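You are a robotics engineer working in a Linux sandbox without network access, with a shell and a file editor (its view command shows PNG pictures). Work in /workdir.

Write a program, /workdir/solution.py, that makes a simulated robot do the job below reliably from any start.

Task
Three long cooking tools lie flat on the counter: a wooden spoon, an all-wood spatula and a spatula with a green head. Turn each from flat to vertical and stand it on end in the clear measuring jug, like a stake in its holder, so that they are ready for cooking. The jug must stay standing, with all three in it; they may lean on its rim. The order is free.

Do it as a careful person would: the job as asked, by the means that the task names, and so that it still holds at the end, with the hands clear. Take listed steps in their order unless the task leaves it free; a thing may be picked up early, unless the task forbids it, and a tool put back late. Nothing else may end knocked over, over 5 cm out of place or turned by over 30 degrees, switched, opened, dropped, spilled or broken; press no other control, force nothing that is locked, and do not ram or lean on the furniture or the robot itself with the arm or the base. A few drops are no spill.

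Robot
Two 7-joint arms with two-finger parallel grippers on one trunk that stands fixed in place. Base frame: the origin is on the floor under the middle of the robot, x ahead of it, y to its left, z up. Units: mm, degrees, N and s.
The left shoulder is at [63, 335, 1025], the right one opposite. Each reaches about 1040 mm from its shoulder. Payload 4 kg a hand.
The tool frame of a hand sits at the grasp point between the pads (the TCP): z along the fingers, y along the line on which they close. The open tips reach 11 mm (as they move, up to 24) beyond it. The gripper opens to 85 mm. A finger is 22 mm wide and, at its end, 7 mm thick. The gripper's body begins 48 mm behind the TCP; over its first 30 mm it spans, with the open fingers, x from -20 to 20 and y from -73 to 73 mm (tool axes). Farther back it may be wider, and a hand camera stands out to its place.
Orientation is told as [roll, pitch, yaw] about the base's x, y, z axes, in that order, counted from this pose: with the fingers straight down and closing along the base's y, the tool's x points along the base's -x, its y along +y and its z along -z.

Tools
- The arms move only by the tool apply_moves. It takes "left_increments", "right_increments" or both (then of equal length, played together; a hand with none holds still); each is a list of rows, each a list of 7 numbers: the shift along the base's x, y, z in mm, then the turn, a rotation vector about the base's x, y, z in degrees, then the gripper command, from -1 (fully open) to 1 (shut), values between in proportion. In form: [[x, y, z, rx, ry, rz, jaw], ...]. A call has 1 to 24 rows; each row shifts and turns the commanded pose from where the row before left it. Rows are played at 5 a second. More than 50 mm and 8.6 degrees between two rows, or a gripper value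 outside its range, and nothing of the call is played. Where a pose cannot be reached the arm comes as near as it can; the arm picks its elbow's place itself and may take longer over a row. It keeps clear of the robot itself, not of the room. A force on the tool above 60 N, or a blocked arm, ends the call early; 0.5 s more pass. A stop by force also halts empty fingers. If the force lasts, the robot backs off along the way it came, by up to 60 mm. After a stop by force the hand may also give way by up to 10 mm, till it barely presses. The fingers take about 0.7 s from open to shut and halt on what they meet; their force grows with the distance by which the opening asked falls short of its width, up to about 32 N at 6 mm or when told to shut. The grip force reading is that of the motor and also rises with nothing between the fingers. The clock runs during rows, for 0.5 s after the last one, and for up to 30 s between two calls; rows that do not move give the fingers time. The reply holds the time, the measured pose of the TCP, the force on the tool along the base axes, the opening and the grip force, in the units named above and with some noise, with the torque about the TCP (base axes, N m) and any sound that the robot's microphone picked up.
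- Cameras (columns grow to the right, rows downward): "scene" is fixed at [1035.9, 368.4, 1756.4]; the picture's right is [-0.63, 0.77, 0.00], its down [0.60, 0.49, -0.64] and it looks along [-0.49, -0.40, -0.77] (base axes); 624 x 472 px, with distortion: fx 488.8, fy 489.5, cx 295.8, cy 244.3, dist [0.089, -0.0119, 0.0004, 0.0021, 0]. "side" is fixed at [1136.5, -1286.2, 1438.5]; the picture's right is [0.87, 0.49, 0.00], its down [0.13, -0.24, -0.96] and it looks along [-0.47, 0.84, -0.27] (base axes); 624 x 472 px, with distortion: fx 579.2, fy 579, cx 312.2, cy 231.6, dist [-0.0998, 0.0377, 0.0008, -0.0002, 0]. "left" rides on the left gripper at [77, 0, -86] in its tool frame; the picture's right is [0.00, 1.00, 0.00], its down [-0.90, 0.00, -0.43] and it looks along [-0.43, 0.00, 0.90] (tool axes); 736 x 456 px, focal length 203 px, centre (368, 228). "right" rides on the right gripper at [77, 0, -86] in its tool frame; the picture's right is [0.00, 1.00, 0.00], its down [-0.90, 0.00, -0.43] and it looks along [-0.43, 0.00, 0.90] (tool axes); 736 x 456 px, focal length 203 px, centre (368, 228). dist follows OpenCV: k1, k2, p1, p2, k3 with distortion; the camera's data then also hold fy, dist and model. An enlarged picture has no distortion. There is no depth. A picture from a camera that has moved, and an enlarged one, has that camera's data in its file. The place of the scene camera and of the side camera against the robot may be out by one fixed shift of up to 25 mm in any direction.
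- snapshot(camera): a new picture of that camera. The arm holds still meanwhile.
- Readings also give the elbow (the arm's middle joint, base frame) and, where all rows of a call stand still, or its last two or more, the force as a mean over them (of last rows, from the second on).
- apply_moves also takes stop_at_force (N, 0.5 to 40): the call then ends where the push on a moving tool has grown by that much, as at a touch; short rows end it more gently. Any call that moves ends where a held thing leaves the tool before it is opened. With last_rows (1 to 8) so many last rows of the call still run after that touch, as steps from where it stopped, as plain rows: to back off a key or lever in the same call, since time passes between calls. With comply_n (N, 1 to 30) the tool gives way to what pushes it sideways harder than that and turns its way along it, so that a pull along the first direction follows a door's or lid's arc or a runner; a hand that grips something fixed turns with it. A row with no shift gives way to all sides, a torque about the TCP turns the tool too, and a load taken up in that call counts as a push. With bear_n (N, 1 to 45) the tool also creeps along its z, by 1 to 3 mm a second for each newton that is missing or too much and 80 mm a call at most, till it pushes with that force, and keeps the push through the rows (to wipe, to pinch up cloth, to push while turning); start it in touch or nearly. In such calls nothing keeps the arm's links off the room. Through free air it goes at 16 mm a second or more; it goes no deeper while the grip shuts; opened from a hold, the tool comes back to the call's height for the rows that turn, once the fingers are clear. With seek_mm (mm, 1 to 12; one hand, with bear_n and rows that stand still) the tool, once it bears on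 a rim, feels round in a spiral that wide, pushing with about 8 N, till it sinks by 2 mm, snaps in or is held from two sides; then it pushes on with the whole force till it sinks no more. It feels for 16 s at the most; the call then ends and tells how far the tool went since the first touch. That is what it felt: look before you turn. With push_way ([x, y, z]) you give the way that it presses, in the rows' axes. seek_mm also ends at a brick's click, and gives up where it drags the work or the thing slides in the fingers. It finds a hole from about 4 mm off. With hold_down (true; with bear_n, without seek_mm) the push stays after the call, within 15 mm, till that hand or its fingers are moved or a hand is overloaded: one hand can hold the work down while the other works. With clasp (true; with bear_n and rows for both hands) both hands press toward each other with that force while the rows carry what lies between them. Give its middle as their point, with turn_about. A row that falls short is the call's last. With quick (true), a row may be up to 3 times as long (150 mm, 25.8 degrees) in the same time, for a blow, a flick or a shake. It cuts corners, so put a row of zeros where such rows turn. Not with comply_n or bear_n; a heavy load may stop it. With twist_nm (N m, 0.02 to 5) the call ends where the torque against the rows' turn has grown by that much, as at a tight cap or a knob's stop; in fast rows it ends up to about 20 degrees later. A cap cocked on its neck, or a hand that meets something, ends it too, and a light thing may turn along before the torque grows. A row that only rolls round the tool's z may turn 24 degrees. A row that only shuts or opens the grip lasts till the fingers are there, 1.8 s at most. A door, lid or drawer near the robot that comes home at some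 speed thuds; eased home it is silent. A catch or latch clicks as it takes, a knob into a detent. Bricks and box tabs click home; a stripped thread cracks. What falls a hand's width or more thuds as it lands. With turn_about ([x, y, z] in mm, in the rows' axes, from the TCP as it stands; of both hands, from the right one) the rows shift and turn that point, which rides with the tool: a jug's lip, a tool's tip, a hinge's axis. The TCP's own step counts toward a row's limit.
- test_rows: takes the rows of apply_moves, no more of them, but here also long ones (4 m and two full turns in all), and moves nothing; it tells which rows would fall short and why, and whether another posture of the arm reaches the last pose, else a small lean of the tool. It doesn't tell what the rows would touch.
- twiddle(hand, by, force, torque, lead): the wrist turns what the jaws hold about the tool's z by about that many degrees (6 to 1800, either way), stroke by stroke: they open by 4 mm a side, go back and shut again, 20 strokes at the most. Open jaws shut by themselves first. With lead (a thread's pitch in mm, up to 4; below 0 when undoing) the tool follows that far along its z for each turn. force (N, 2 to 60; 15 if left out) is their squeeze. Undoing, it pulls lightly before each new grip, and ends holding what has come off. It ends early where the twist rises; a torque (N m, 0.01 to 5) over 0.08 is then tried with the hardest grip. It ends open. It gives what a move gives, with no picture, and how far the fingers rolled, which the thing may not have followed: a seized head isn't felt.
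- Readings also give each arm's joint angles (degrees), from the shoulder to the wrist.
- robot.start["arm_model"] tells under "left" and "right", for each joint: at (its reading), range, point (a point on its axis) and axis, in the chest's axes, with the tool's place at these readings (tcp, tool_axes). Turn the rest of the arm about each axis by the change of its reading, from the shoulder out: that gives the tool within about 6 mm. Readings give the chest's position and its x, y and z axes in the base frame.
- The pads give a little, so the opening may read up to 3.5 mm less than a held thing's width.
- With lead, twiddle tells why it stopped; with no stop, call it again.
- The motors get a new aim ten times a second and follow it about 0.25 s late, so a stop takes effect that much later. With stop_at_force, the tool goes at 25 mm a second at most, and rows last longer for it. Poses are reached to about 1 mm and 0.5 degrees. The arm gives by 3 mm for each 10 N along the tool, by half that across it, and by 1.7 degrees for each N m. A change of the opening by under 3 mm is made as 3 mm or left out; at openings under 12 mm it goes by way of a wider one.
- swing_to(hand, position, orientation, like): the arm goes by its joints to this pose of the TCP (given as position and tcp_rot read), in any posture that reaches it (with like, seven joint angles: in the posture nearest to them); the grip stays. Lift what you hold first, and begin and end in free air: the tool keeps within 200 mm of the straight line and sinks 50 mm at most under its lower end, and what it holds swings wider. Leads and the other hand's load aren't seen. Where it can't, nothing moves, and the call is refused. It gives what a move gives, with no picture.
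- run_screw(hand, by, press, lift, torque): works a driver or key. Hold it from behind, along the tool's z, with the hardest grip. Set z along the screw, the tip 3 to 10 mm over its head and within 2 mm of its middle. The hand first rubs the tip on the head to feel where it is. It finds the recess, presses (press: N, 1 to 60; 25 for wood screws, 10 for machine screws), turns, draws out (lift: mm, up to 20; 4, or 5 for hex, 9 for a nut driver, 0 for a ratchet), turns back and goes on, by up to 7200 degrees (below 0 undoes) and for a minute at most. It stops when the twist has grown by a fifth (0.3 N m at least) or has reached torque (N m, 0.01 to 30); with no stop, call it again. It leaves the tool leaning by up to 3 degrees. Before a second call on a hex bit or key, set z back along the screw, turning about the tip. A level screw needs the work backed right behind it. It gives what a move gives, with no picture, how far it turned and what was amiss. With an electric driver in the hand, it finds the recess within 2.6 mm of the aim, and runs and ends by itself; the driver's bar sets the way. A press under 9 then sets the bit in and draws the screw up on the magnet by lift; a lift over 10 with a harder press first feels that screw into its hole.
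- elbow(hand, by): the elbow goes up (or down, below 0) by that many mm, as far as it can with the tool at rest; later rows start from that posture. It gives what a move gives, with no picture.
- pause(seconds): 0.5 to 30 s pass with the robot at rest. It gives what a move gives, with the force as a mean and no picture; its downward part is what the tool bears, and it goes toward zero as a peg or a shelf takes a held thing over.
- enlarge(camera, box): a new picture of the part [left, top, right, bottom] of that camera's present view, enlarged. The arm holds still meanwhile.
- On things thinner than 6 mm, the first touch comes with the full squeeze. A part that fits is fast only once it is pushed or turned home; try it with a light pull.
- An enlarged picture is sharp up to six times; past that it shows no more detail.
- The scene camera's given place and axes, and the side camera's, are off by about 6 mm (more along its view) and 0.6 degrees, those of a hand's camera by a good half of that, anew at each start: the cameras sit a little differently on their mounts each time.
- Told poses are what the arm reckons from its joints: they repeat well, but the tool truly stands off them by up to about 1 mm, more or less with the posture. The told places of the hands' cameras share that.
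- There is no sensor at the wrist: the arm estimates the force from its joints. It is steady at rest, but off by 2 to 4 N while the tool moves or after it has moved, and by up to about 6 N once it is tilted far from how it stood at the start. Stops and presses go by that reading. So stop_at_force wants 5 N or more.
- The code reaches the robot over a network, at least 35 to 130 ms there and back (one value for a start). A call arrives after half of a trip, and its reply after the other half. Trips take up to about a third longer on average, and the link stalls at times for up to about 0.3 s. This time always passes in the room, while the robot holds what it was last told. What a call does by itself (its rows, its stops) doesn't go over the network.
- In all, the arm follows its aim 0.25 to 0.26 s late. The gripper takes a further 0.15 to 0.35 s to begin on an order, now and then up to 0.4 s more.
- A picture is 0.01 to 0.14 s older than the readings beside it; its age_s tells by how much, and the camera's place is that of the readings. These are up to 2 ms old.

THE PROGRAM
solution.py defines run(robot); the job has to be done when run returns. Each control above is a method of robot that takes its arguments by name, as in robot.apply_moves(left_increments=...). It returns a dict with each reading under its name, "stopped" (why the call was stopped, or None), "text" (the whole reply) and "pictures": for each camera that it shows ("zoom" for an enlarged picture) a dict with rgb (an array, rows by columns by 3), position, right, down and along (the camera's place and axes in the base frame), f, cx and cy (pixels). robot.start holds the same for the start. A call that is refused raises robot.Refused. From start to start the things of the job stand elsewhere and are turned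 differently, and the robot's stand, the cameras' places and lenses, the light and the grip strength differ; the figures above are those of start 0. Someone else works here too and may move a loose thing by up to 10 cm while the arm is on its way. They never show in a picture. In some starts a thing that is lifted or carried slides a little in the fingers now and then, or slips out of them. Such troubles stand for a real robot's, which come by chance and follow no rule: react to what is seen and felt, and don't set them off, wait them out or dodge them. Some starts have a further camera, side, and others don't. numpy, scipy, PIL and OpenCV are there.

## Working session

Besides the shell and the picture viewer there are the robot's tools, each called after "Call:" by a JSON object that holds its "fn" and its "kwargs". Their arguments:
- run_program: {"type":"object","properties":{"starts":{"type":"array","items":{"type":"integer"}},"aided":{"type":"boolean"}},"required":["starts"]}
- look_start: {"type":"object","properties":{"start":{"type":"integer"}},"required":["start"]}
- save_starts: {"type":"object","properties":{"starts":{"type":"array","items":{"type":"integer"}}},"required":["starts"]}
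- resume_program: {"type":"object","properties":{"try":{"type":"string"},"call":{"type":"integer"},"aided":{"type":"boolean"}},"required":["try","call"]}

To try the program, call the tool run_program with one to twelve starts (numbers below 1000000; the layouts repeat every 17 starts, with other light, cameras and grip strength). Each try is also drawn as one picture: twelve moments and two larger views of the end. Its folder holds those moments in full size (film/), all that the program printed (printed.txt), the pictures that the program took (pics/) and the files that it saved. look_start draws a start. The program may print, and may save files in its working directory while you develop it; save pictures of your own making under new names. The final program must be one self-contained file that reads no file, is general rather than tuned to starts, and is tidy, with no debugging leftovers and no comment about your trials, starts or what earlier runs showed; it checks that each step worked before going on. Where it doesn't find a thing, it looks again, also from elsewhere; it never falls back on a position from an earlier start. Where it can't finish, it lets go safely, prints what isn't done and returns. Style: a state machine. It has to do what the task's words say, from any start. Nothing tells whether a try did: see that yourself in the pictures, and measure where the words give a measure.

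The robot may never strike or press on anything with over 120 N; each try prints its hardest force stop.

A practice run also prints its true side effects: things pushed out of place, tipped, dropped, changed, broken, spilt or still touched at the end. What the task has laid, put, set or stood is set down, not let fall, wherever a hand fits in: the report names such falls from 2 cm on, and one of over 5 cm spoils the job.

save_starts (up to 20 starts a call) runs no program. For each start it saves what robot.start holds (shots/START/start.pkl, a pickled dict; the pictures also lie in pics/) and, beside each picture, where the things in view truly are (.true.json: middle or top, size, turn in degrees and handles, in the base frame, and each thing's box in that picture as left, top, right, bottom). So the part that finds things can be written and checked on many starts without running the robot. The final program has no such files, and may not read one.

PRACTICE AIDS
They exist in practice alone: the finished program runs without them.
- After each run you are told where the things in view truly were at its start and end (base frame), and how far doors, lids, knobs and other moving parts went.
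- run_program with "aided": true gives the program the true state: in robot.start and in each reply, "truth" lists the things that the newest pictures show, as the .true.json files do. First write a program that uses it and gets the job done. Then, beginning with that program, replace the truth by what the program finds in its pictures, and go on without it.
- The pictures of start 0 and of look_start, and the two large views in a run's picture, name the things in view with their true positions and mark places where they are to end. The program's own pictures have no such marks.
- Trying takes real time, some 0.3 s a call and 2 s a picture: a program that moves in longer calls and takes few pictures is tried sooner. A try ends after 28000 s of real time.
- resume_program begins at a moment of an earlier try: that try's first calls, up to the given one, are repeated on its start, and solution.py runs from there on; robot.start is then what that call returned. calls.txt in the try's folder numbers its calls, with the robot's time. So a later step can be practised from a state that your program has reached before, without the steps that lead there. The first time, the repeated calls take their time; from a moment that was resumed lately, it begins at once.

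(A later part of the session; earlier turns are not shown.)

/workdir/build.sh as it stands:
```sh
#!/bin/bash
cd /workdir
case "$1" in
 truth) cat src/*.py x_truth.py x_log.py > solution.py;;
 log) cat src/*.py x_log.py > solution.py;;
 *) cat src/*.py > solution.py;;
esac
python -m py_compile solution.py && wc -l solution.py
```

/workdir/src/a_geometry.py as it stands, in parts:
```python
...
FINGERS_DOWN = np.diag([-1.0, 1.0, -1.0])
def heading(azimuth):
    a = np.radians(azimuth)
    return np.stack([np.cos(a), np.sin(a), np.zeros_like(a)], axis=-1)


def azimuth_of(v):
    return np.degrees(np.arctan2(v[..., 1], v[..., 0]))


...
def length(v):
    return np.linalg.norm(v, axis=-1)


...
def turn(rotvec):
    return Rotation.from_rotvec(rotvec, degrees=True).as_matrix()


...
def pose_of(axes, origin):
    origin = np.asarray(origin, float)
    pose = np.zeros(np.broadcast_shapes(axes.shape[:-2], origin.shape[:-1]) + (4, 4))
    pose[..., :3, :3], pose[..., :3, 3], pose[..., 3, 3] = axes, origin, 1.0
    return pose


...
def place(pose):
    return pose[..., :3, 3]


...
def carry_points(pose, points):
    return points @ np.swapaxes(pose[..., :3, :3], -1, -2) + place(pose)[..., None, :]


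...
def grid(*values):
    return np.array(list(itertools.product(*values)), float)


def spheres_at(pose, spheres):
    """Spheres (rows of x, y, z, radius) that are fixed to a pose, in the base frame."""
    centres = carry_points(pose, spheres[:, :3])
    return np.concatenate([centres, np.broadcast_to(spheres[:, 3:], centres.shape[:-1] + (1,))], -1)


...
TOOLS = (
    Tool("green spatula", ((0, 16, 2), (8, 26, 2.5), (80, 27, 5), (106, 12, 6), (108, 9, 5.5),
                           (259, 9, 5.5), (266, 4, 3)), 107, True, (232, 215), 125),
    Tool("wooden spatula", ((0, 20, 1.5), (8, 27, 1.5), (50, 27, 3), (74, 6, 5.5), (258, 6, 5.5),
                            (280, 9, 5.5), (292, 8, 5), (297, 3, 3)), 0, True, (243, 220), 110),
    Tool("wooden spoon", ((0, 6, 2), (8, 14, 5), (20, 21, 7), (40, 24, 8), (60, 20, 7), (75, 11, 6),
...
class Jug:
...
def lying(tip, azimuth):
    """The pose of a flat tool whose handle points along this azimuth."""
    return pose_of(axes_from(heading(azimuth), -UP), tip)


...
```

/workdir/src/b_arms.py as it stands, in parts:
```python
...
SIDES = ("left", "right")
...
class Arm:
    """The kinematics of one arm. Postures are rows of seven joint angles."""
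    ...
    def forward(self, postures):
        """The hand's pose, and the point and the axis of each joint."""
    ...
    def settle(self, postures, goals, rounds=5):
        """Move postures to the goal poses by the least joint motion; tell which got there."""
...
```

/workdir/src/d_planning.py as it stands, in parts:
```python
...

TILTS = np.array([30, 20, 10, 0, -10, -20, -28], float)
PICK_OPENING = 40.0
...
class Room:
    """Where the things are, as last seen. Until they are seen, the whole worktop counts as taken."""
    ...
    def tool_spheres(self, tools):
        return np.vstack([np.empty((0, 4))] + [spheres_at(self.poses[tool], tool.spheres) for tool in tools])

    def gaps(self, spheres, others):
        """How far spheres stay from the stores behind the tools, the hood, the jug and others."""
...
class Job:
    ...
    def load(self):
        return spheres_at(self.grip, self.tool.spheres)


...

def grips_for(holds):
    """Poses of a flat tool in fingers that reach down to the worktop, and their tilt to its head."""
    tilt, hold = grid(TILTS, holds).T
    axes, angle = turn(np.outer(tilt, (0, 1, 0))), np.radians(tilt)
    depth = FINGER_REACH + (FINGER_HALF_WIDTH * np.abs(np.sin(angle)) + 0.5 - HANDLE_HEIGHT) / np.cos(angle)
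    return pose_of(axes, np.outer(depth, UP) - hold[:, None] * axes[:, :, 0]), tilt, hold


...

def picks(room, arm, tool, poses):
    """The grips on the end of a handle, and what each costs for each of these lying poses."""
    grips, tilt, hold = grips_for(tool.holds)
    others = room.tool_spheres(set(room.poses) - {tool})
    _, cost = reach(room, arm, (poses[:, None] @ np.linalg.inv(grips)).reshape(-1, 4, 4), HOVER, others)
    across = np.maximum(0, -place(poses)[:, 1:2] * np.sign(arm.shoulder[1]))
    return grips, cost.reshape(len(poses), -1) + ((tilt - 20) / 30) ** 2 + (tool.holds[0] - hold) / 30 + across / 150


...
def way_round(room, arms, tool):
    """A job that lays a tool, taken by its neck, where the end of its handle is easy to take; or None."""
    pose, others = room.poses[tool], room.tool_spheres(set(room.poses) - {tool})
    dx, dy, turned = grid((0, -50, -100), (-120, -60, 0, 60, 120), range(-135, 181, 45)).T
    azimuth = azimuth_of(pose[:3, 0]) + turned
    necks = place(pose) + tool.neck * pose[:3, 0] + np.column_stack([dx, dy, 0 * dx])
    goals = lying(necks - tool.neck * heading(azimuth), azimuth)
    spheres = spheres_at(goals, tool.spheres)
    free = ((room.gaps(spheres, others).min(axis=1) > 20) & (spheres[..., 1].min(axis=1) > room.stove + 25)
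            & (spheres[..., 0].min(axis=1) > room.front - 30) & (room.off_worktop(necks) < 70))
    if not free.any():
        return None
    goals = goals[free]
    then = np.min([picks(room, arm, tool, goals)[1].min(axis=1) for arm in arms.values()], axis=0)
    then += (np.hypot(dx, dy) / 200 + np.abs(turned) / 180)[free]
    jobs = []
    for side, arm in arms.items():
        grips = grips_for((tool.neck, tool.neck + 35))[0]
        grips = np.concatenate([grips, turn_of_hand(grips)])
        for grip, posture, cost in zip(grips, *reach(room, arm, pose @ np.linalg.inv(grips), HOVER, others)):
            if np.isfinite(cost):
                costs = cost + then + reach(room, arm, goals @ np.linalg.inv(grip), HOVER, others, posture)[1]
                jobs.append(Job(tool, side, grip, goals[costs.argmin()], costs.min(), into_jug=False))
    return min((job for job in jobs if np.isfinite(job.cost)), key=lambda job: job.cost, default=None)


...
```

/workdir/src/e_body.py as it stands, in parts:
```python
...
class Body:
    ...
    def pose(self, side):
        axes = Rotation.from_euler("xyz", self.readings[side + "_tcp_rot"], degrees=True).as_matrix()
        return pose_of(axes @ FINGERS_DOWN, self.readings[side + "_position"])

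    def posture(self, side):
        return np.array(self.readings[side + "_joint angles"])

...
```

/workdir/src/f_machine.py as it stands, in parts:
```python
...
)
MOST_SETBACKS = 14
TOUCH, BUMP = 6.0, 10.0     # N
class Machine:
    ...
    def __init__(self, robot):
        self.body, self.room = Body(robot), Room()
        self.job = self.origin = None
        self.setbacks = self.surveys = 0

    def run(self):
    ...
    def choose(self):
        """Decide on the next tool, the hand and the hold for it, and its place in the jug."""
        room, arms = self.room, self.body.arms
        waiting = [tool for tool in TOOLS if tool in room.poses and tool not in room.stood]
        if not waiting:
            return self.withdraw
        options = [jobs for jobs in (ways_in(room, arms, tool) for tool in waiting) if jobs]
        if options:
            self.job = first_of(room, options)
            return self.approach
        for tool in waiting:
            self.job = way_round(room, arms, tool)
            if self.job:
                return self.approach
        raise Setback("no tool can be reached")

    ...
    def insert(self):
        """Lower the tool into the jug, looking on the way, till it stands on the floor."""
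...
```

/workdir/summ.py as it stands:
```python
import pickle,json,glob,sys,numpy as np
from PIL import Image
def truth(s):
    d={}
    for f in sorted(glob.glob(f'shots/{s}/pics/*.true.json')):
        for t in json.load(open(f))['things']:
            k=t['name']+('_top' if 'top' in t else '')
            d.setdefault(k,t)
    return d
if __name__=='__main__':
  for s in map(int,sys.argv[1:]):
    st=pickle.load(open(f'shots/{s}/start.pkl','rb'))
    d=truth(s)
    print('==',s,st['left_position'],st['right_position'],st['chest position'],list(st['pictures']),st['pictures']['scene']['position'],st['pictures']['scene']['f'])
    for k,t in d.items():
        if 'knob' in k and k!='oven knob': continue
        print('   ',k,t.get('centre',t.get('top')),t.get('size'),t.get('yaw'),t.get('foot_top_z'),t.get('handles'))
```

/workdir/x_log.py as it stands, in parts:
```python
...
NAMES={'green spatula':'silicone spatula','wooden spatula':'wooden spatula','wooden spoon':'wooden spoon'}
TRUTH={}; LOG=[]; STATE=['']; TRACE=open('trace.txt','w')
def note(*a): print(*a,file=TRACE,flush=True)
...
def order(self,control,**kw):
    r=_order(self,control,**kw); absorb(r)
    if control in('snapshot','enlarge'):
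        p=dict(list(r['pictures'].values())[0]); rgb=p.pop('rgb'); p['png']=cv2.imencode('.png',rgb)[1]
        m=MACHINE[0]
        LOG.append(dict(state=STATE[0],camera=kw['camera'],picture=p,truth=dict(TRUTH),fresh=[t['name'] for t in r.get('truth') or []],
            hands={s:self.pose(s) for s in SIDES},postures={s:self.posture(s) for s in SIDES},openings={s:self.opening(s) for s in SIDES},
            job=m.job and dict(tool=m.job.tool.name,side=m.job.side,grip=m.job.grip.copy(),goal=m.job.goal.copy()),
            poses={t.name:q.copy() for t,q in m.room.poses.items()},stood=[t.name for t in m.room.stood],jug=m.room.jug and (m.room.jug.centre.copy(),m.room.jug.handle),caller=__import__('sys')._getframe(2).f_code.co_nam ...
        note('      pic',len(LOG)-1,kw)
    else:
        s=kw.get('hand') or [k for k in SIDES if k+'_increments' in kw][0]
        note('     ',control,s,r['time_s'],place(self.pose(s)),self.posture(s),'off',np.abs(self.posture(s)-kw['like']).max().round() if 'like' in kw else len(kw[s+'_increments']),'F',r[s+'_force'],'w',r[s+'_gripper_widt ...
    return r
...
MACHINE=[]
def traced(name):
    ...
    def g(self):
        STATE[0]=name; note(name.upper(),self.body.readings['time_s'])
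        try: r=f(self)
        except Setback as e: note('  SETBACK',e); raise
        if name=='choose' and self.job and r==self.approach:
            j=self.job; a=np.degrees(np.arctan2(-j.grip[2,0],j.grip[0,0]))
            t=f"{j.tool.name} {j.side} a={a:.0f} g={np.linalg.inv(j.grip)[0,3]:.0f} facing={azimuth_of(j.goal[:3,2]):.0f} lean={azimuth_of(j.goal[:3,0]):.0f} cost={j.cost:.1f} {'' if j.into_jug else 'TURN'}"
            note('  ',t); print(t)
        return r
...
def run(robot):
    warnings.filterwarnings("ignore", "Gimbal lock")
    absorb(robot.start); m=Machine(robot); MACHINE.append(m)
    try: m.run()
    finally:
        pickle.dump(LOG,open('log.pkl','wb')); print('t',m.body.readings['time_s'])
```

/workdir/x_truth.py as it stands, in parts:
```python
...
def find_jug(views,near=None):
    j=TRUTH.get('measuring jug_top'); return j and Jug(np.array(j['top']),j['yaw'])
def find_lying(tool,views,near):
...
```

```bash
cd /workdir; cat > mock.py <<'E'
"""kinematic mock of the robot for logic/planning checks"""
import sys,os,pickle,time,warnings,io,contextlib
os.environ['OMP_NUM_THREADS']='1'; os.environ['OPENBLAS_NUM_THREADS']='1'
import glob
os.makedirs('/tmp/mock%d'%os.getpid(),exist_ok=True)
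src=''.join(open(f).read() for f in sorted(glob.glob('/workdir/src/*.py')))+open('/workdir/x_truth.py').read()+open('/workdir/x_log.py').read()
sys.path.insert(0,'/workdir'); os.chdir('/workdir')
from summ import truth as truth_of
STARTS={s:(pickle.load(open(f'shots/{s}/start.pkl','rb')),truth_of(s)) for s in range(17)}
os.chdir('/tmp/mock%d'%os.getpid())
exec(compile(src,'solution','exec'))
class Mock:
    class Refused(Exception): pass
    def __init__(s,n,seed=None):
        st,d=STARTS[n]; s.arms={k:Arm(st,k) for k in SIDES}; s.q={k:np.array(st[k+'_joint angles']) for k in SIDES}
        s.w={k:85. for k in SIDES}; s.t=0; s.held=None; s.poses={}
        for tool in TOOLS:
            t=d[NAMES[tool.name]]; c=np.array(t['centre']); c[2]=921
            s.poses[tool]=lying(c+heading(t['yaw'])*tool.size/2,t['yaw']+180)
        j=d['measuring jug_top']; s.jug=np.array(j['top']); s.yaw=j['yaw']; s.start=dict(st); s.start['truth']=s.truth()
        s.rng=np.random.default_rng(seed); s.trouble=seed is not None; s.maxz=0
    def hand(s,k): return s.arms[k].forward(s.q[k][None])[0][0]
    def truth(s):
        if s.held: s.poses[s.held[0]]=s.hand(s.held[1])@s.held[2]
        o=[dict(name='measuring jug',top=list(s.jug),yaw=s.yaw)]
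        for tool,p in s.poses.items():
            a,c,h,e=carry_points(p,np.outer((0,tool.size/2,tool.size/2+55,tool.size),(1,0,0)))
            o.append(dict(name=NAMES[tool.name],centre=list(c),handles=[list(h)],yaw=azimuth_of(-p[:3,0]),foot_top_z=[min(a[2],e[2]),max(a[2],e[2])]))
        return o
    def reply(s,stopped=None):
        r=dict(stopped=stopped,time_s=round(s.t,1),truth=s.truth())
        for k in SIDES:
            p=s.hand(k); r[k+'_position']=place(p); r[k+'_tcp_rot']=Rotation.from_matrix(p[:3,:3]@FINGERS_DOWN).as_euler('xyz',degrees=True)
            r[k+'_joint angles']=s.q[k]; r[k+'_gripper_width']=s.w[k]; r[k+'_force']=[0,0,0]
        return r
    def free(s,tool,pose):
        R=Room(); R.jug=Jug(s.jug,s.yaw); R.poses=s.poses; R.back=s.back
        sp=spheres_at(pose,tool.spheres)
        return R.gaps(sp,R.tool_spheres(set(TOOLS)-{tool})).min()>3 and sp[:,1].min()>s.stove+10 and sp[:,0].mean()>s.front+50
    def disturb(s,tool,far=100,ang=30):
        for _ in range(300):
            p=s.poses[tool]; c=place(p)+p[:3,0]*tool.size/2+heading(s.rng.uniform(0,360))*s.rng.uniform(far*.4,far); c[2]=921
            az=azimuth_of(p[:3,0])+s.rng.uniform(-ang,ang); q=lying(c-heading(az)*tool.size/2,az)
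            if s.free(tool,q): s.poses[tool]=q; return True
    def swing_to(s,hand,position,orientation,like):
        s.t+=.8+np.abs(like-s.q[hand]).max()/20; s.q[hand]=np.array(like); m=MACHINE[-1]
        s.back,s.front,s.stove=m.room.back,m.room.front,m.room.stove
        if s.trouble and STATE[0]=='approach' and hand==m.job.side and s.rng.random()<.1: s.disturb(m.job.tool); note('  DISTURBED')
        if s.trouble and s.held and s.rng.random()<.06:
            s.truth(); tool=s.held[0]
            if s.disturb(tool,150,180): s.held=None; s.w[hand]=0; return s.reply('the held thing left the tool')
        return s.reply()
    def apply_moves(s,stop_at_force=None,**kw):
        (name,rows),=kw.items(); k=name.split('_')[0]; p=s.hand(k); s.t+=.6
        for r in rows:
            p=pose_of(turn(r[3:6])@p[:3,:3],place(p)+r[:3]); s.t+=max(.2,length(np.array(r[:3]))/25 if stop_at_force else 0)
            s.q[k]=s.arms[k].settle(s.q[k][None],p[None])[0][0]; w=(1-r[6])/2*85
            if w==0 and s.w[k]>30:
                s.w[k]=0
                for tool,q in s.poses.items():
                    g=np.linalg.inv(p)@q; x=np.linalg.inv(g)[:3,3]
                    if abs(x[1])<15 and 60<x[0]<tool.size and abs(x[2])<30: g[1,3]=0; s.held=(tool,k,g); s.w[k]=12.5
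            elif w>0:
                if s.held and s.held[1]==k: s.truth(); s.held=None
                s.w[k]=w
            low=carry_points(p,np.array([(11,0,24),(-11,0,24.)]))[:,2].min()
            if stop_at_force and r[2]<0 and (low<913 or (s.held and s.held[1]==k and place(p@s.held[2])[2]<917)): return s.reply('the force on the tool changed by as much as was asked')
        return s.reply()
    def snapshot(s,camera): return dict(stopped=None,truth=s.truth(),pictures={camera:dict(rgb=np.zeros((2,2,3),np.uint8))})
    def enlarge(s,camera,box): return s.snapshot('zoom')
if __name__=='__main__':
    for a in sys.argv[1:]:
        n,*seed=map(int,a.split(':')); t0=time.time(); MACHINE.clear(); TRUTH.clear(); LOG.clear(); print('==',a); note('=========',a)
        run(Mock(n,*seed)); print('cpu',round(time.time()-t0))
    print(os.getcwd())
E
python mock.py 0 1 2 3 4 5 6 7 8 > /tmp/m1.txt 2>&1 & python mock.py 9 10 11 12 13 14 15 16 > /tmp/m2.txt 2>&1; wait; cat /tmp/m1.txt /tmp/m2.txt
```

```text
Still running in the background as job /tmp/bash_jobs.1000/1f34f9527fff (pid 1772).
```

```bash
cat /tmp/m1.txt /tmp/m2.txt; for d in /tmp/mock*/; do wc -l $d/trace.txt; tail -20 $d/trace.txt; done; top -bn1 | head -12
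```

```text
== 0
green spatula left a=20 g=240 facing=15 lean=15 cost=0.1 
wooden spatula right a=20 g=251 facing=60 lean=-120 cost=0.2 
wooden spoon right a=-20 g=242 facing=30 lean=120 cost=2.2 
All three tools stand in the jug.
t 196.8
cpu 8
== 1
green spatula right a=20 g=240 facing=15 lean=15 cost=0.1 
wooden spatula right a=-10 g=216 facing=60 lean=-120 cost=1.8 
wooden spoon right a=10 g=254 facing=30 lean=120 cost=1.3 
All three tools stand in the jug.
t 203.9
cpu 8
== 2
green spatula left a=-10 g=228 facing=0 lean=0 cost=2.7 
wooden spatula right a=-20 g=235 facing=60 lean=-120 cost=5.5 
wooden spoon right a=20 g=258 facing=45 lean=135 cost=1.2 
All three tools stand in the jug.
t 194.8
cpu 7
== 3
green spatula left a=20 g=240 facing=15 lean=15 cost=0.2 
wooden spatula right a=-10 g=239 facing=60 lean=-120 cost=1.0 
wooden spoon right a=20 g=258 facing=45 lean=135 cost=0.7 
All three tools stand in the jug.
t 199.9
cpu 9
== 4
green spatula left a=20 g=240 facing=15 lean=15 cost=0.1 
wooden spatula right a=20 g=251 facing=60 lean=-120 cost=0.3 
wooden spoon right a=10 g=254 facing=30 lean=120 cost=1.0 
All three tools stand in the jug.
t 194.8
cpu 6
== 5
green spatula left a=20 g=240 facing=15 lean=15 cost=0.1 
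wooden spatula right a=10 g=247 facing=45 lean=-135 cost=0.1 
wooden spoon right a=20 g=258 facing=30 lean=120 cost=0.7 
All three tools stand in the jug.
t 210.5
cpu 8
== 6
green spatula left a=30 g=244 facing=0 lean=0 cost=0.2 
wooden spatula right a=10 g=247 facing=45 lean=-135 cost=0.1 
wooden spoon right a=-28 g=239 facing=15 lean=105 cost=4.3 
All three tools stand in the jug.
t 209.1
cpu 7
== 7
green spatula left a=20 g=240 facing=0 lean=0 cost=0.1 
wooden spatula right a=20 g=251 facing=30 lean=-150 cost=0.2 
wooden spoon right a=20 g=258 facing=15 lean=105 cost=0.8 
All three tools stand in the jug.
t 198.5
cpu 9
== 8
green spatula left a=20 g=240 facing=0 lean=0 cost=1.5 
wooden spatula right a=10 g=247 facing=60 lean=-120 cost=0.6 
wooden spoon right a=20 g=258 facing=45 lean=135 cost=1.2 
All three tools stand in the jug.
t 177.9
cpu 7
/tmp/mock1775
== 9
green spatula left a=20 g=240 facing=15 lean=15 cost=0.1 
wooden spoon right a=10 g=254 facing=45 lean=-135 cost=0.5 
wooden spatula left a=-160 g=102 facing=-180 lean=-5 cost=2.9 TURN
wooden spatula left a=-160 g=102 facing=-180 lean=-5 cost=2.9 TURN
wooden spatula left a=-160 g=102 facing=-180 lean=-5 cost=2.9 TURN
wooden spatula left a=-160 g=102 facing=-180 lean=-5 cost=2.9 TURN
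wooden spatula left a=-160 g=102 facing=-180 lean=-5 cost=2.9 TURN
wooden spatula left a=-160 g=102 facing=-180 lean=-5 cost=2.9 TURN
wooden spatula left a=-160 g=102 facing=-180 lean=-5 cost=2.9 TURN
wooden spatula left a=-160 g=102 facing=-180 lean=-5 cost=2.9 TURN
wooden spatula left a=-160 g=102 facing=-180 lean=-5 cost=2.9 TURN
wooden spatula left a=-160 g=102 facing=-180 lean=-5 cost=2.9 TURN
wooden spatula left a=-160 g=102 facing=-180 lean=-5 cost=2.9 TURN
wooden spatula left a=-160 g=102 facing=-180 lean=-5 cost=2.9 TURN
wooden spatula left a=-160 g=102 facing=-180 lean=-5 cost=2.9 TURN
wooden spatula left a=-160 g=102 facing=-180 lean=-5 cost=2.9 TURN
wooden spatula left a=-160 g=102 facing=-180 lean=-5 cost=2.9 TURN
wooden spatula left a=-160 g=102 facing=-180 lean=-5 cost=2.9 TURN
wooden spatula left a=-160 g=102 facing=-180 lean=-5 cost=2.9 TURN
wooden spatula left a=-160 g=102 facing=-180 lean=-5 cost=2.9 TURN
wooden spatula left a=-160 g=102 facing=-180 lean=-5 cost=2.9 TURN
wooden spatula left a=-160 g=102 facing=-180 lean=-5 cost=2.9 TURN
wooden spatula left a=-160 g=102 facing=-180 lean=-5 cost=2.9 TURN
wooden spatula left a=-160 g=102 facing=-180 lean=-5 cost=2.9 TURN
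wooden spatula left a=-160 g=102 facing=-180 lean=-5 cost=2.9 TURN
wooden spatula left a=-160 g=102 facing=-180 lean=-5 cost=2.9 TURN
wooden spatula left a=-160 g=102 facing=-180 lean=-5 cost=2.9 TURN
wooden spatula left a=-160 g=102 facing=-180 lean=-5 cost=2.9 TURN
wooden spatula left a=-160 g=102 facing=-180 lean=-5 cost=2.9 TURN
wooden spatula left a=-160 g=102 facing=-180 lean=-5 cost=2.9 TURN
wooden spatula left a=-160 g=102 facing=-180 lean=-5 cost=2.9 TURN
wooden spatula left a=-160 g=102 facing=-180 lean=-5 cost=2.9 TURN
wooden spatula left a=-160 g=102 facing=-180 lean=-5 cost=2.9 TURN
wooden spatula left a=-160 g=102 facing=-180 lean=-5 cost=2.9 TURN
wooden spatula left a=-160 g=102 facing=-180 lean=-5 cost=2.9 TURN
wooden spatula left a=-160 g=102 facing=-180 lean=-5 cost=2.9 TURN
wooden spatula left a=-160 g=102 facing=-180 lean=-5 cost=2.9 TURN
wooden spatula left a=-160 g=102 facing=-180 lean=-5 cost=2.9 TURN
wooden spatula left a=-160 g=102 facing=-180 lean=-5 cost=2.9 TURN
wooden spatula left a=-160 g=102 facing=-180 lean=-5 cost=2.9 TURN
wooden spatula left a=-160 g=102 facing=-180 lean=-5 cost=2.9 TURN
wooden spatula left a=-160 g=102 facing=-180 lean=-5 cost=2.9 TURN
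wooden spatula left a=-160 g=102 facing=-180 lean=-5 cost=2.9 TURN
wooden spatula left a=-160 g=102 facing=-180 lean=-5 cost=2.9 TURN
wooden spatula left a=-160 g=102 facing=-180 lean=-5 cost=2.9 TURN
wooden spatula left a=-160 g=102 facing=-180 lean=-5 cost=2.9 TURN
wooden spatula left a=-160 g=102 facing=-180 lean=-5 cost=2.9 TURN
wooden spatula left a=-160 g=102 facing=-180 lean=-5 cost=2.9 TURN
wooden spatula left a=-160 g=102 facing=-180 lean=-5 cost=2.9 TURN
wooden spatula left a=-160 g=102 facing=-180 lean=-5 cost=2.9 TURN
wooden spatula left a=-160 g=102 facing=-180 lean=-5 cost=2.9 TURN
wooden spatula left a=-160 g=102 facing=-180 lean=-5 cost=2.9 TURN
wooden spatula left a=-160 g=102 facing=-180 lean=-5 cost=2.9 TURN
wooden spatula left a=-160 g=102 facing=-180 lean=-5 cost=2.9 TURN
wooden spatula left a=-160 g=102 facing=-180 lean=-5 cost=2.9 TURN
wooden spatula left a=-160 g=102 facing=-180 lean=-5 cost=2.9 TURN
wooden spatula left a=-160 g=102 facing=-180 lean=-5 cost=2.9 TURN
wooden spatula left a=-160 g=102 facing=-180 lean=-5 cost=2.9 TURN
wooden spatula left a=-160 g=102 facing=-180 lean=-5 cost=2.9 TURN
wooden spatula left a=-160 g=102 facing=-180 lean=-5 cost=2.9 TURN
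wooden spatula left a=-160 g=102 facing=-180 lean=-5 cost=2.9 TURN
wooden spatula left a=-160 g=102 facing=-180 lean=-5 cost=2.9 TURN
wooden spatula left a=-160 g=102 facing=-180 lean=-5 cost=2.9 TURN
wooden spatula left a=-160 g=102 facing=-180 lean=-5 cost=2.9 TURN
wooden spatula left a=-160 g=102 facing=-180 lean=-5 cost=2.9 TURN
wooden spatula left a=-160 g=102 facing=-180 lean=-5 cost=2.9 TURN
wooden spatula left a=-160 g=102 facing=-180 lean=-5 cost=2.9 TURN
wooden spatula left a=-160 g=102 facing=-180 lean=-5 cost=2.9 TURN
wooden spatula left a=-160 g=102 facing=-180 lean=-5 cost=2.9 TURN
wooden spatula left a=-160 g=102 facing=-180 lean=-5 cost=2.9 TURN
wooden spatula left a=-160 g=102 facing=-180 lean=-5 cost=2.9 TURN
wooden spatula left a=-160 g=102 facing=-180 lean=-5 cost=2.9 TURN
wooden spatula left a=-160 g=102 facing=-180 lean=-5 cost=2.9 TURN
wooden spatula left a=-160 g=102 facing=-180 lean=-5 cost=2.9 TURN
wooden spatula left a=-160 g=102 facing=-180 lean=-5 cost=2.9 TURN
wooden spatula left a=-160 g=102 facing=-180 lean=-5 cost=2.9 TURN
wooden spatula left a=-160 g=102 facing=-180 lean=-5 cost=2.9 TURN
wooden spatula left a=-160 g=102 facing=-180 lean=-5 cost=2.9 TURN
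wooden spatula left a=-160 g=102 facing=-180 lean=-5 cost=2.9 TURN
wooden spatula left a=-160 g=102 facing=-180 lean=-5 cost=2.9 TURN
wooden spatula left a=-160 g=102 facing=-180 lean=-5 cost=2.9 TURN
wooden spatula left a=-160 g=102 facing=-180 lean=-5 cost=2.9 TURN
wooden spatula left a=-160 g=102 facing=-180 lean=-5 cost=2.9 TURN
wooden spatula left a=-160 g=102 facing=-180 lean=-5 cost=2.9 TURN
wooden spatula left a=-160 g=102 facing=-180 lean=-5 cost=2.9 TURN
wooden spatula left a=-160 g=102 facing=-180 lean=-5 cost=2.9 TURN
wooden spatula left a=-160 g=102 facing=-180 lean=-5 cost=2.9 TURN
wooden spatula left a=-160 g=102 facing=-180 lean=-5 cost=2.9 TURN
wooden spatula left a=-160 g=102 facing=-180 lean=-5 cost=2.9 TURN
wooden spatula left a=-160 g=102 facing=-180 lean=-5 cost=2.9 TURN
wooden spatula left a=-160 g=102 facing=-180 lean=-5 cost=2.9 TURN
wooden spatula left a=-160 g=102 facing=-180 lean=-5 cost=2.9 TURN
wooden spatula left a=-160 g=102 facing=-180 lean=-5 cost=2.9 TURN
wooden spatula left a=-160 g=102 facing=-180 lean=-5 cost=2.9 TURN
wooden spatula left a=-160 g=102 facing=-180 lean=-5 cost=2.9 TURN
wooden spatula left a=-160 g=102 facing=-180 lean=-5 cost=2.9 TURN
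wooden spatula left a=-160 g=102 facing=-180 lean=-5 cost=2.9 TURN
wooden spatula left a=-160 g=102 facing=-180 lean=-5 cost=2.9 TURN
wooden spatula left a=-160 g=102 facing=-180 lean=-5 cost=2.9 TURN
wooden spatula left a=-160 g=102 facing=-180 lean=-5 cost=2.9 TURN
wooden spatula left a=-160 g=102 facing=-180 lean=-5 cost=2.9 TURN
wooden spatula left a=-160 g=102 facing=-180 lean=-5 cost=2.9 TURN
wooden spatula left a=-160 g=102 facing=-180 lean=-5 cost=2.9 TURN
wooden spatula left a=-160 g=102 facing=-180 lean=-5 cost=2.9 TURN
wooden spatula left a=-160 g=102 facing=-180 lean=-5 cost=2.9 TURN
wooden spatula left a=-160 g=102 facing=-180 lean=-5 cost=2.9 TURN
wooden spatula left a=-160 g=102 facing=-180 lean=-5 cost=2.9 TURN
wooden spatula left a=-160 g=102 facing=-180 lean=-5 cost=2.9 TURN
wooden spatula left a=-160 g=102 facing=-180 lean=-5 cost=2.9 TURN
wooden spatula left a=-160 g=102 facing=-180 lean=-5 cost=2.9 TURN
wooden spatula left a=-160 g=102 facing=-180 lean=-5 cost=2.9 TURN
wooden spatula left a=-160 g=102 facing=-180 lean=-5 cost=2.9 TURN
wooden spatula left a=-160 g=102 facing=-180 lean=-5 cost=2.9 TURN
wooden spatula left a=-160 g=102 facing=-180 lean=-5 cost=2.9 TURN
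wooden spatula left a=-160 g=102 facing=-180 lean=-5 cost=2.9 TURN
wooden spatula left a=-160 g=102 facing=-180 lean=-5 cost=2.9 TURN
wooden spatula left a=-160 g=102 facing=-180 lean=-5 cost=2.9 TURN
wooden spatula left a=-160 g=102 facing=-180 lean=-5 cost=2.9 TURN
wooden spatula left a=-160 g=102 facing=-180 lean=-5 cost=2.9 TURN
wooden spatula left a=-160 g=102 facing=-180 lean=-5 cost=2.9 TURN
wooden spatula left a=-160 g=102 facing=-180 lean=-5 cost=2.9 TURN
wooden spatula left a=-160 g=102 facing=-180 lean=-5 cost=2.9 TURN
wooden spatula left a=-160 g=102 facing=-180 lean=-5 cost=2.9 TURN1502 /tmp/mock1775//trace.txt
      apply_moves right 160.4 [ 727.  233. 1166.] [40. 41. -1. 62.  8.  8.  8.] off 23 F [0, 0, 0] w 12.5 the force on the tool changed by as much as was asked 
RELEASE 160.4
      apply_moves right 161.2 [ 727.  233. 1166.] [40. 41. -1. 62.  8.  8.  8.] off 1 F [0, 0, 0] w 40.0  
      apply_moves right 162.8 [ 673.  188. 1192.] [41. 30.  1. 76.  8.  4.  7.] off 5 F [0, 0, 0] w 40.0  
      pic 33 {'camera': 'left', 'box': [322, 174, 414, 278]}
      pic 34 {'camera': 'left', 'box': [312, 115, 424, 278]}
      pic 35 {'camera': 'right', 'box': [316, 115, 626, 388]}
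CHOOSE 162.8
WITHDRAW 162.8
SURVEY 162.8
      swing_to right 165.6 [ 615.   25. 1220.] [36. 17.  0. 73.  9. 44. -9.] off 0.0 F [0, 0, 0] w 40.0  
      swing_to right 168.5 [ 467. -153. 1260.] [ 31.   3.   0.  69.  11.  85. -24.] off 0.0 F [0, 0, 0] w 40.0  
      apply_moves left 169.3 [ 472.  341. 1253.] [-44. -14.   0. 123. -81.  66. 104.] off 1 F [0, 0, 0] w 85.0  
      swing_to left 172.2 [ 441.  227. 1211.] [-20.  -9.   0. 105. -51.  72.  62.] off 0.0 F [0, 0, 0] w 85.0  
      swing_to left 175.0 [ 429.  198. 1199.] [  4.  -3.   0.  88. -21.  78.  20.] off 0.0 F [0, 0, 0] w 85.0  
      swing_to left 177.9 [ 467.  173. 1260.] [ 28.   2.   0.  71.   9.  84. -22.] off 0.0 F [0, 0, 0] w 85.0  
      pic 36 {'camera': 'left', 'box': [246, 0, 600, 272]}
      pic 37 {'camera': 'right', 'box': [121, 0, 476, 272]}
      pic 38 {'camera': 'scene'}
REPORT 177.9
6211 /tmp/mock1776//trace.txt
      swing_to right 8726.1 [ 552. -103. 1189.] [ 15.  20.   0.  59. -17.  85.  28.] off 0.0 F [0, 0, 0] w 85.0  
      swing_to right 8729.6 [ 669. -118. 1155.] [ -1.  38.   0.  49. -44.  85.  81.] off 0.0 F [0, 0, 0] w 85.0  
      swing_to left 8732.7 [ 507.   87. 1146.] [35. 22. -2. 63. 14. 89. 25.] off 0.0 F [0, 0, 0] w 40.0  
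      swing_to left 8736.0 [ 578.  101. 1092.] [32. 31.  1. 58. 15. 85. 74.] off 0.0 F [0, 0, 0] w 40.0  
      swing_to left 8739.2 [ 643.  128. 1030.] [ 30.  40.   4.  54.  16.  81. 123.] off 0.0 F [0, 0, 0] w 40.0  
      swing_to left 8741.3 [ 668.  -23. 1032.] [ 34.  44.  -1.  46.  11.  72. 149.] off 0.0 F [0, 0, 0] w 40.0  
GRASP 8741.3
      pic 785 {'camera': 'left', 'box': [231, 0, 506, 302]}
      apply_moves left 8742.3 [668. -23. 987.] [ 34.  45.  -0.  53.  11.  65. 147.] off 2 F [0, 0, 0] w 40.0  
      apply_moves left 8744.4 [668. -23. 950.] [ 34.  46.  -0.  58.  11.  59. 146.] off 2 F [0, 0, 0] w 40.0  
      apply_moves left 8746.2 [668. -23. 938.] [ 34.  47.  -0.  59.  11.  57. 146.] off 9 F [0, 0, 0] w 40.0 the force on the tool changed by as much as was asked 
      apply_moves left 8747.0 [668. -23. 940.] [ 34.  47.  -0.  59.  11.  58. 146.] off 1 F [0, 0, 0] w 40.0  
      pic 786 {'camera': 'left', 'box': [0, 0, 736, 362]}
      apply_moves left 8747.8 [668. -23. 940.] [ 34.  47.  -0.  59.  11.  58. 146.] off 1 F [0, 0, 0] w 12.5  
CARRY 8747.8
      apply_moves left 8749.8 [ 668.  -23. 1030.] [ 34.  44.  -1.  46.  11.  72. 149.] off 7 F [0, 0, 0] w 12.5  
      swing_to left 8750.6 [ 668.  -23. 1032.] [ 34.  44.  -1.  46.  11.  72. 149.] off 0.0 F [0, 0, 0] w 12.5  
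      swing_to left 8751.4 [ 668.  -23. 1032.] [ 34.  44.  -1.  46.  11.  72. 149.] off 0.0 F [0, 0, 0] w 12.5  
      swing_to left 8752.2 [ 668.  -23. 1032.] [ 34.  44.  -1.  46.  11.  72. 149.] off 0.0 F [0, 0, 0] w 12.5  
LAY_DOWN 8752.2
top - 06:43:55 up  1:00,  0 users,  load average: 1.00, 0.92, 0.54
Tasks: 83 total, 2 running, 81 sleep, 0 d-sleep, 0 stopped, 0 zombie
%Cpu(s): 46.3 us,  4.9 sy,  0.0 ni, 48.8 id,  0.0 wa,  0.0 hi,  0.0 si,  0.0 st 
MiB Mem :   3984.7 total,   3587.9 free,    458.6 used,    124.4 buff/cache     
MiB Swap:      0.0 total,      0.0 free,      0.0 used.   3526.1 avail Mem 

  PID USER      PR  NI    VIRT    RES    SHR S  %CPU  %MEM     TIME+ COMMAND
 1776 agent     20   0  504524 193640  47184 R  99.1   4.7   9:47.18 python3.13
    1 root      10 -10   65436  13188   9988 S   0.0   0.3   0:09.67 process_a+
    2 root      20   0       0      0      0 S   0.0   0.0   0:00.00 kthreadd
    3 root      20   0       0      0      0 S   0.0   0.0   0:00.00 pool_work+
    4 root       0 -20       0      0      0 I   0.0   0.0   0:00.00 kworker/R+
```

```bash
kill -- -$(cat /tmp/bash_jobs.1000/1f34f9527fff/pid); cd /workdir; python - <<'E'
p='/workdir/src/d_planning.py'
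s=open(p).read()
s=s.replace('''def picks(room, arm, tool, poses):
    """The grips on the end of a handle, and what each costs for each of these lying poses."""
    grips, tilt, hold = grips_for(tool.holds)
''','''def picks(room, arm, tool, poses, tilts=TILTS):
    """The grips on the end of a handle, and what each costs for each of these lying poses."""
    grips, tilt, hold = grips_for(tilts, tool.holds)
''')
s=s.replace('''def grips_for(holds):''','''def grips_for(tilts, holds):''').replace("grid(TILTS, holds).T","grid(tilts, holds).T")
s=s.replace("picks(room, arm, tool, goals)[1]","picks(room, arm, tool, goals, (20, 10))[1]")
s=s.replace("grips_for((tool.neck, tool.neck + 35))","grips_for(TILTS, (tool.neck, tool.neck + 35))")
s=s.replace("TILTS = np.array([30, 20, 10, 0, -10, -20, -28], float)","TILTS = (30, 20, 10, 0, -10, -20, -28)")
open(p,'w').write(s)
p='/workdir/src/f_machine.py'
s=open(p).read()
s=s.replace('''        self.setbacks = self.surveys = 0
''','''        self.setbacks = self.tries = 0
''')
s=s.replace('''        if not waiting:
            return self.withdraw
''','''        if not waiting:
            return self.withdraw
        self.tries += 1
        if self.tries > MOST_TRIES:
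            return self.report
''').replace("MOST_SETBACKS = 14","MOST_SETBACKS, MOST_TRIES = 8, 12")
open(p,'w').write(s)
E
(timeout 200 python mock.py 9 10 11 12 > /tmp/m1.txt 2>&1 & timeout 200 python mock.py 13 14 15 16 > /tmp/m2.txt 2>&1; wait); head -50 /tmp/m1.txt /tmp/m2.txt; ./build.sh truth
```

```text
==> /tmp/m1.txt <==
== 9
green spatula left a=20 g=240 facing=15 lean=15 cost=0.1 
wooden spoon right a=10 g=254 facing=45 lean=-135 cost=0.5 
wooden spatula right a=-20 g=102 facing=-180 lean=85 cost=3.4 TURN
wooden spatula left a=10 g=224 facing=-60 lean=120 cost=5.7 
All three tools stand in the jug.
t 263.3
cpu 13
== 10
green spatula left a=20 g=240 facing=0 lean=0 cost=0.1 
wooden spatula right a=10 g=247 facing=45 lean=-135 cost=0.2 
wooden spoon right a=20 g=258 facing=30 lean=120 cost=0.3 
All three tools stand in the jug.
t 203.1
cpu 9
== 11
green spatula left a=10 g=236 facing=0 lean=0 cost=2.2 
wooden spatula left a=20 g=251 facing=-60 lean=120 cost=19.0 
Setback in approach: no place to watch from
wooden spatula left a=20 g=251 facing=-60 lean=120 cost=19.0 
Setback in approach: no place to watch from
wooden spatula left a=20 g=251 facing=-60 lean=120 cost=19.0 
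Setback in approach: no place to watch from
wooden spatula left a=20 g=251 facing=-60 lean=120 cost=19.0 
Setback in approach: no place to watch from
wooden spatula left a=20 g=251 facing=-60 lean=120 cost=19.0 
Setback in approach: no place to watch from
wooden spatula left a=20 g=251 facing=-60 lean=120 cost=19.0 
Setback in approach: no place to watch from
wooden spatula left a=20 g=251 facing=-60 lean=120 cost=19.0 
Setback in approach: no place to watch from
wooden spatula left a=20 g=251 facing=-60 lean=120 cost=19.0 
Setback in approach: no place to watch from
wooden spatula left a=20 g=251 facing=-60 lean=120 cost=19.0 
Setback in approach: no place to watch from
Not standing in the jug: wooden spatula, wooden spoon
t 107.0
cpu 4
== 12
green spatula left a=20 g=240 facing=0 lean=0 cost=0.1 
wooden spatula right a=10 g=247 facing=45 lean=-135 cost=0.1 
wooden spoon right a=-10 g=218 facing=15 lean=105 cost=2.8 
All three tools stand in the jug.
t 213.0
cpu 9
/tmp/mock1823

==> /tmp/m2.txt <==
== 13
wooden spatula right a=20 g=251 facing=0 lean=180 cost=0.4 
wooden spoon right a=20 g=258 facing=15 lean=-75 cost=0.9 
green spatula left a=-28 g=149 facing=-180 lean=-94 cost=2.4 TURN
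green spatula right a=20 g=240 facing=60 lean=-120 cost=17.9 
All three tools stand in the jug.
t 241.4
cpu 11
== 14
green spatula left a=10 g=236 facing=0 lean=0 cost=0.4 
Setback in approach: no place to watch from
green spatula left a=10 g=236 facing=0 lean=0 cost=0.4 
Setback in approach: no place to watch from
green spatula left a=10 g=236 facing=0 lean=0 cost=0.4 
Setback in approach: no place to watch from
green spatula left a=10 g=236 facing=0 lean=0 cost=0.4 
Setback in approach: no place to watch from
green spatula left a=10 g=236 facing=0 lean=0 cost=0.4 
Setback in approach: no place to watch from
green spatula left a=10 g=236 facing=0 lean=0 cost=0.4 
Setback in approach: no place to watch from
green spatula left a=10 g=236 facing=0 lean=0 cost=0.4 
Setback in approach: no place to watch from
green spatula left a=10 g=236 facing=0 lean=0 cost=0.4 
Setback in approach: no place to watch from
green spatula left a=10 g=236 facing=0 lean=0 cost=0.4 
Setback in approach: no place to watch from
Not standing in the jug: green spatula, wooden spatula, wooden spoon
t 41.5
cpu 3
== 15
wooden spatula right a=-20 g=235 facing=30 lean=30 cost=4.5 
wooden spoon right a=-10 g=246 facing=29 lean=-105 cost=1.5 
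green spatula right a=-20 g=117 facing=-180 lean=-71 cost=1.6 TURN
green spatula right a=10 g=236 facing=-15 lean=165 cost=6.1 
All three tools stand in the jug.
t 234.1
cpu 11
== 16
green spatula left a=20 g=240 facing=-15 lean=-15 cost=0.1 
wooden spatula right a=-10 g=216 facing=30 lean=-150 cost=1.8 
wooden spoon right a=20 g=258 facing=15 lean=105 cost=1.4 
All three tools stand in the jug.
t 193.5
cpu 8
/tmp/mock1822
1022 solution.py
```

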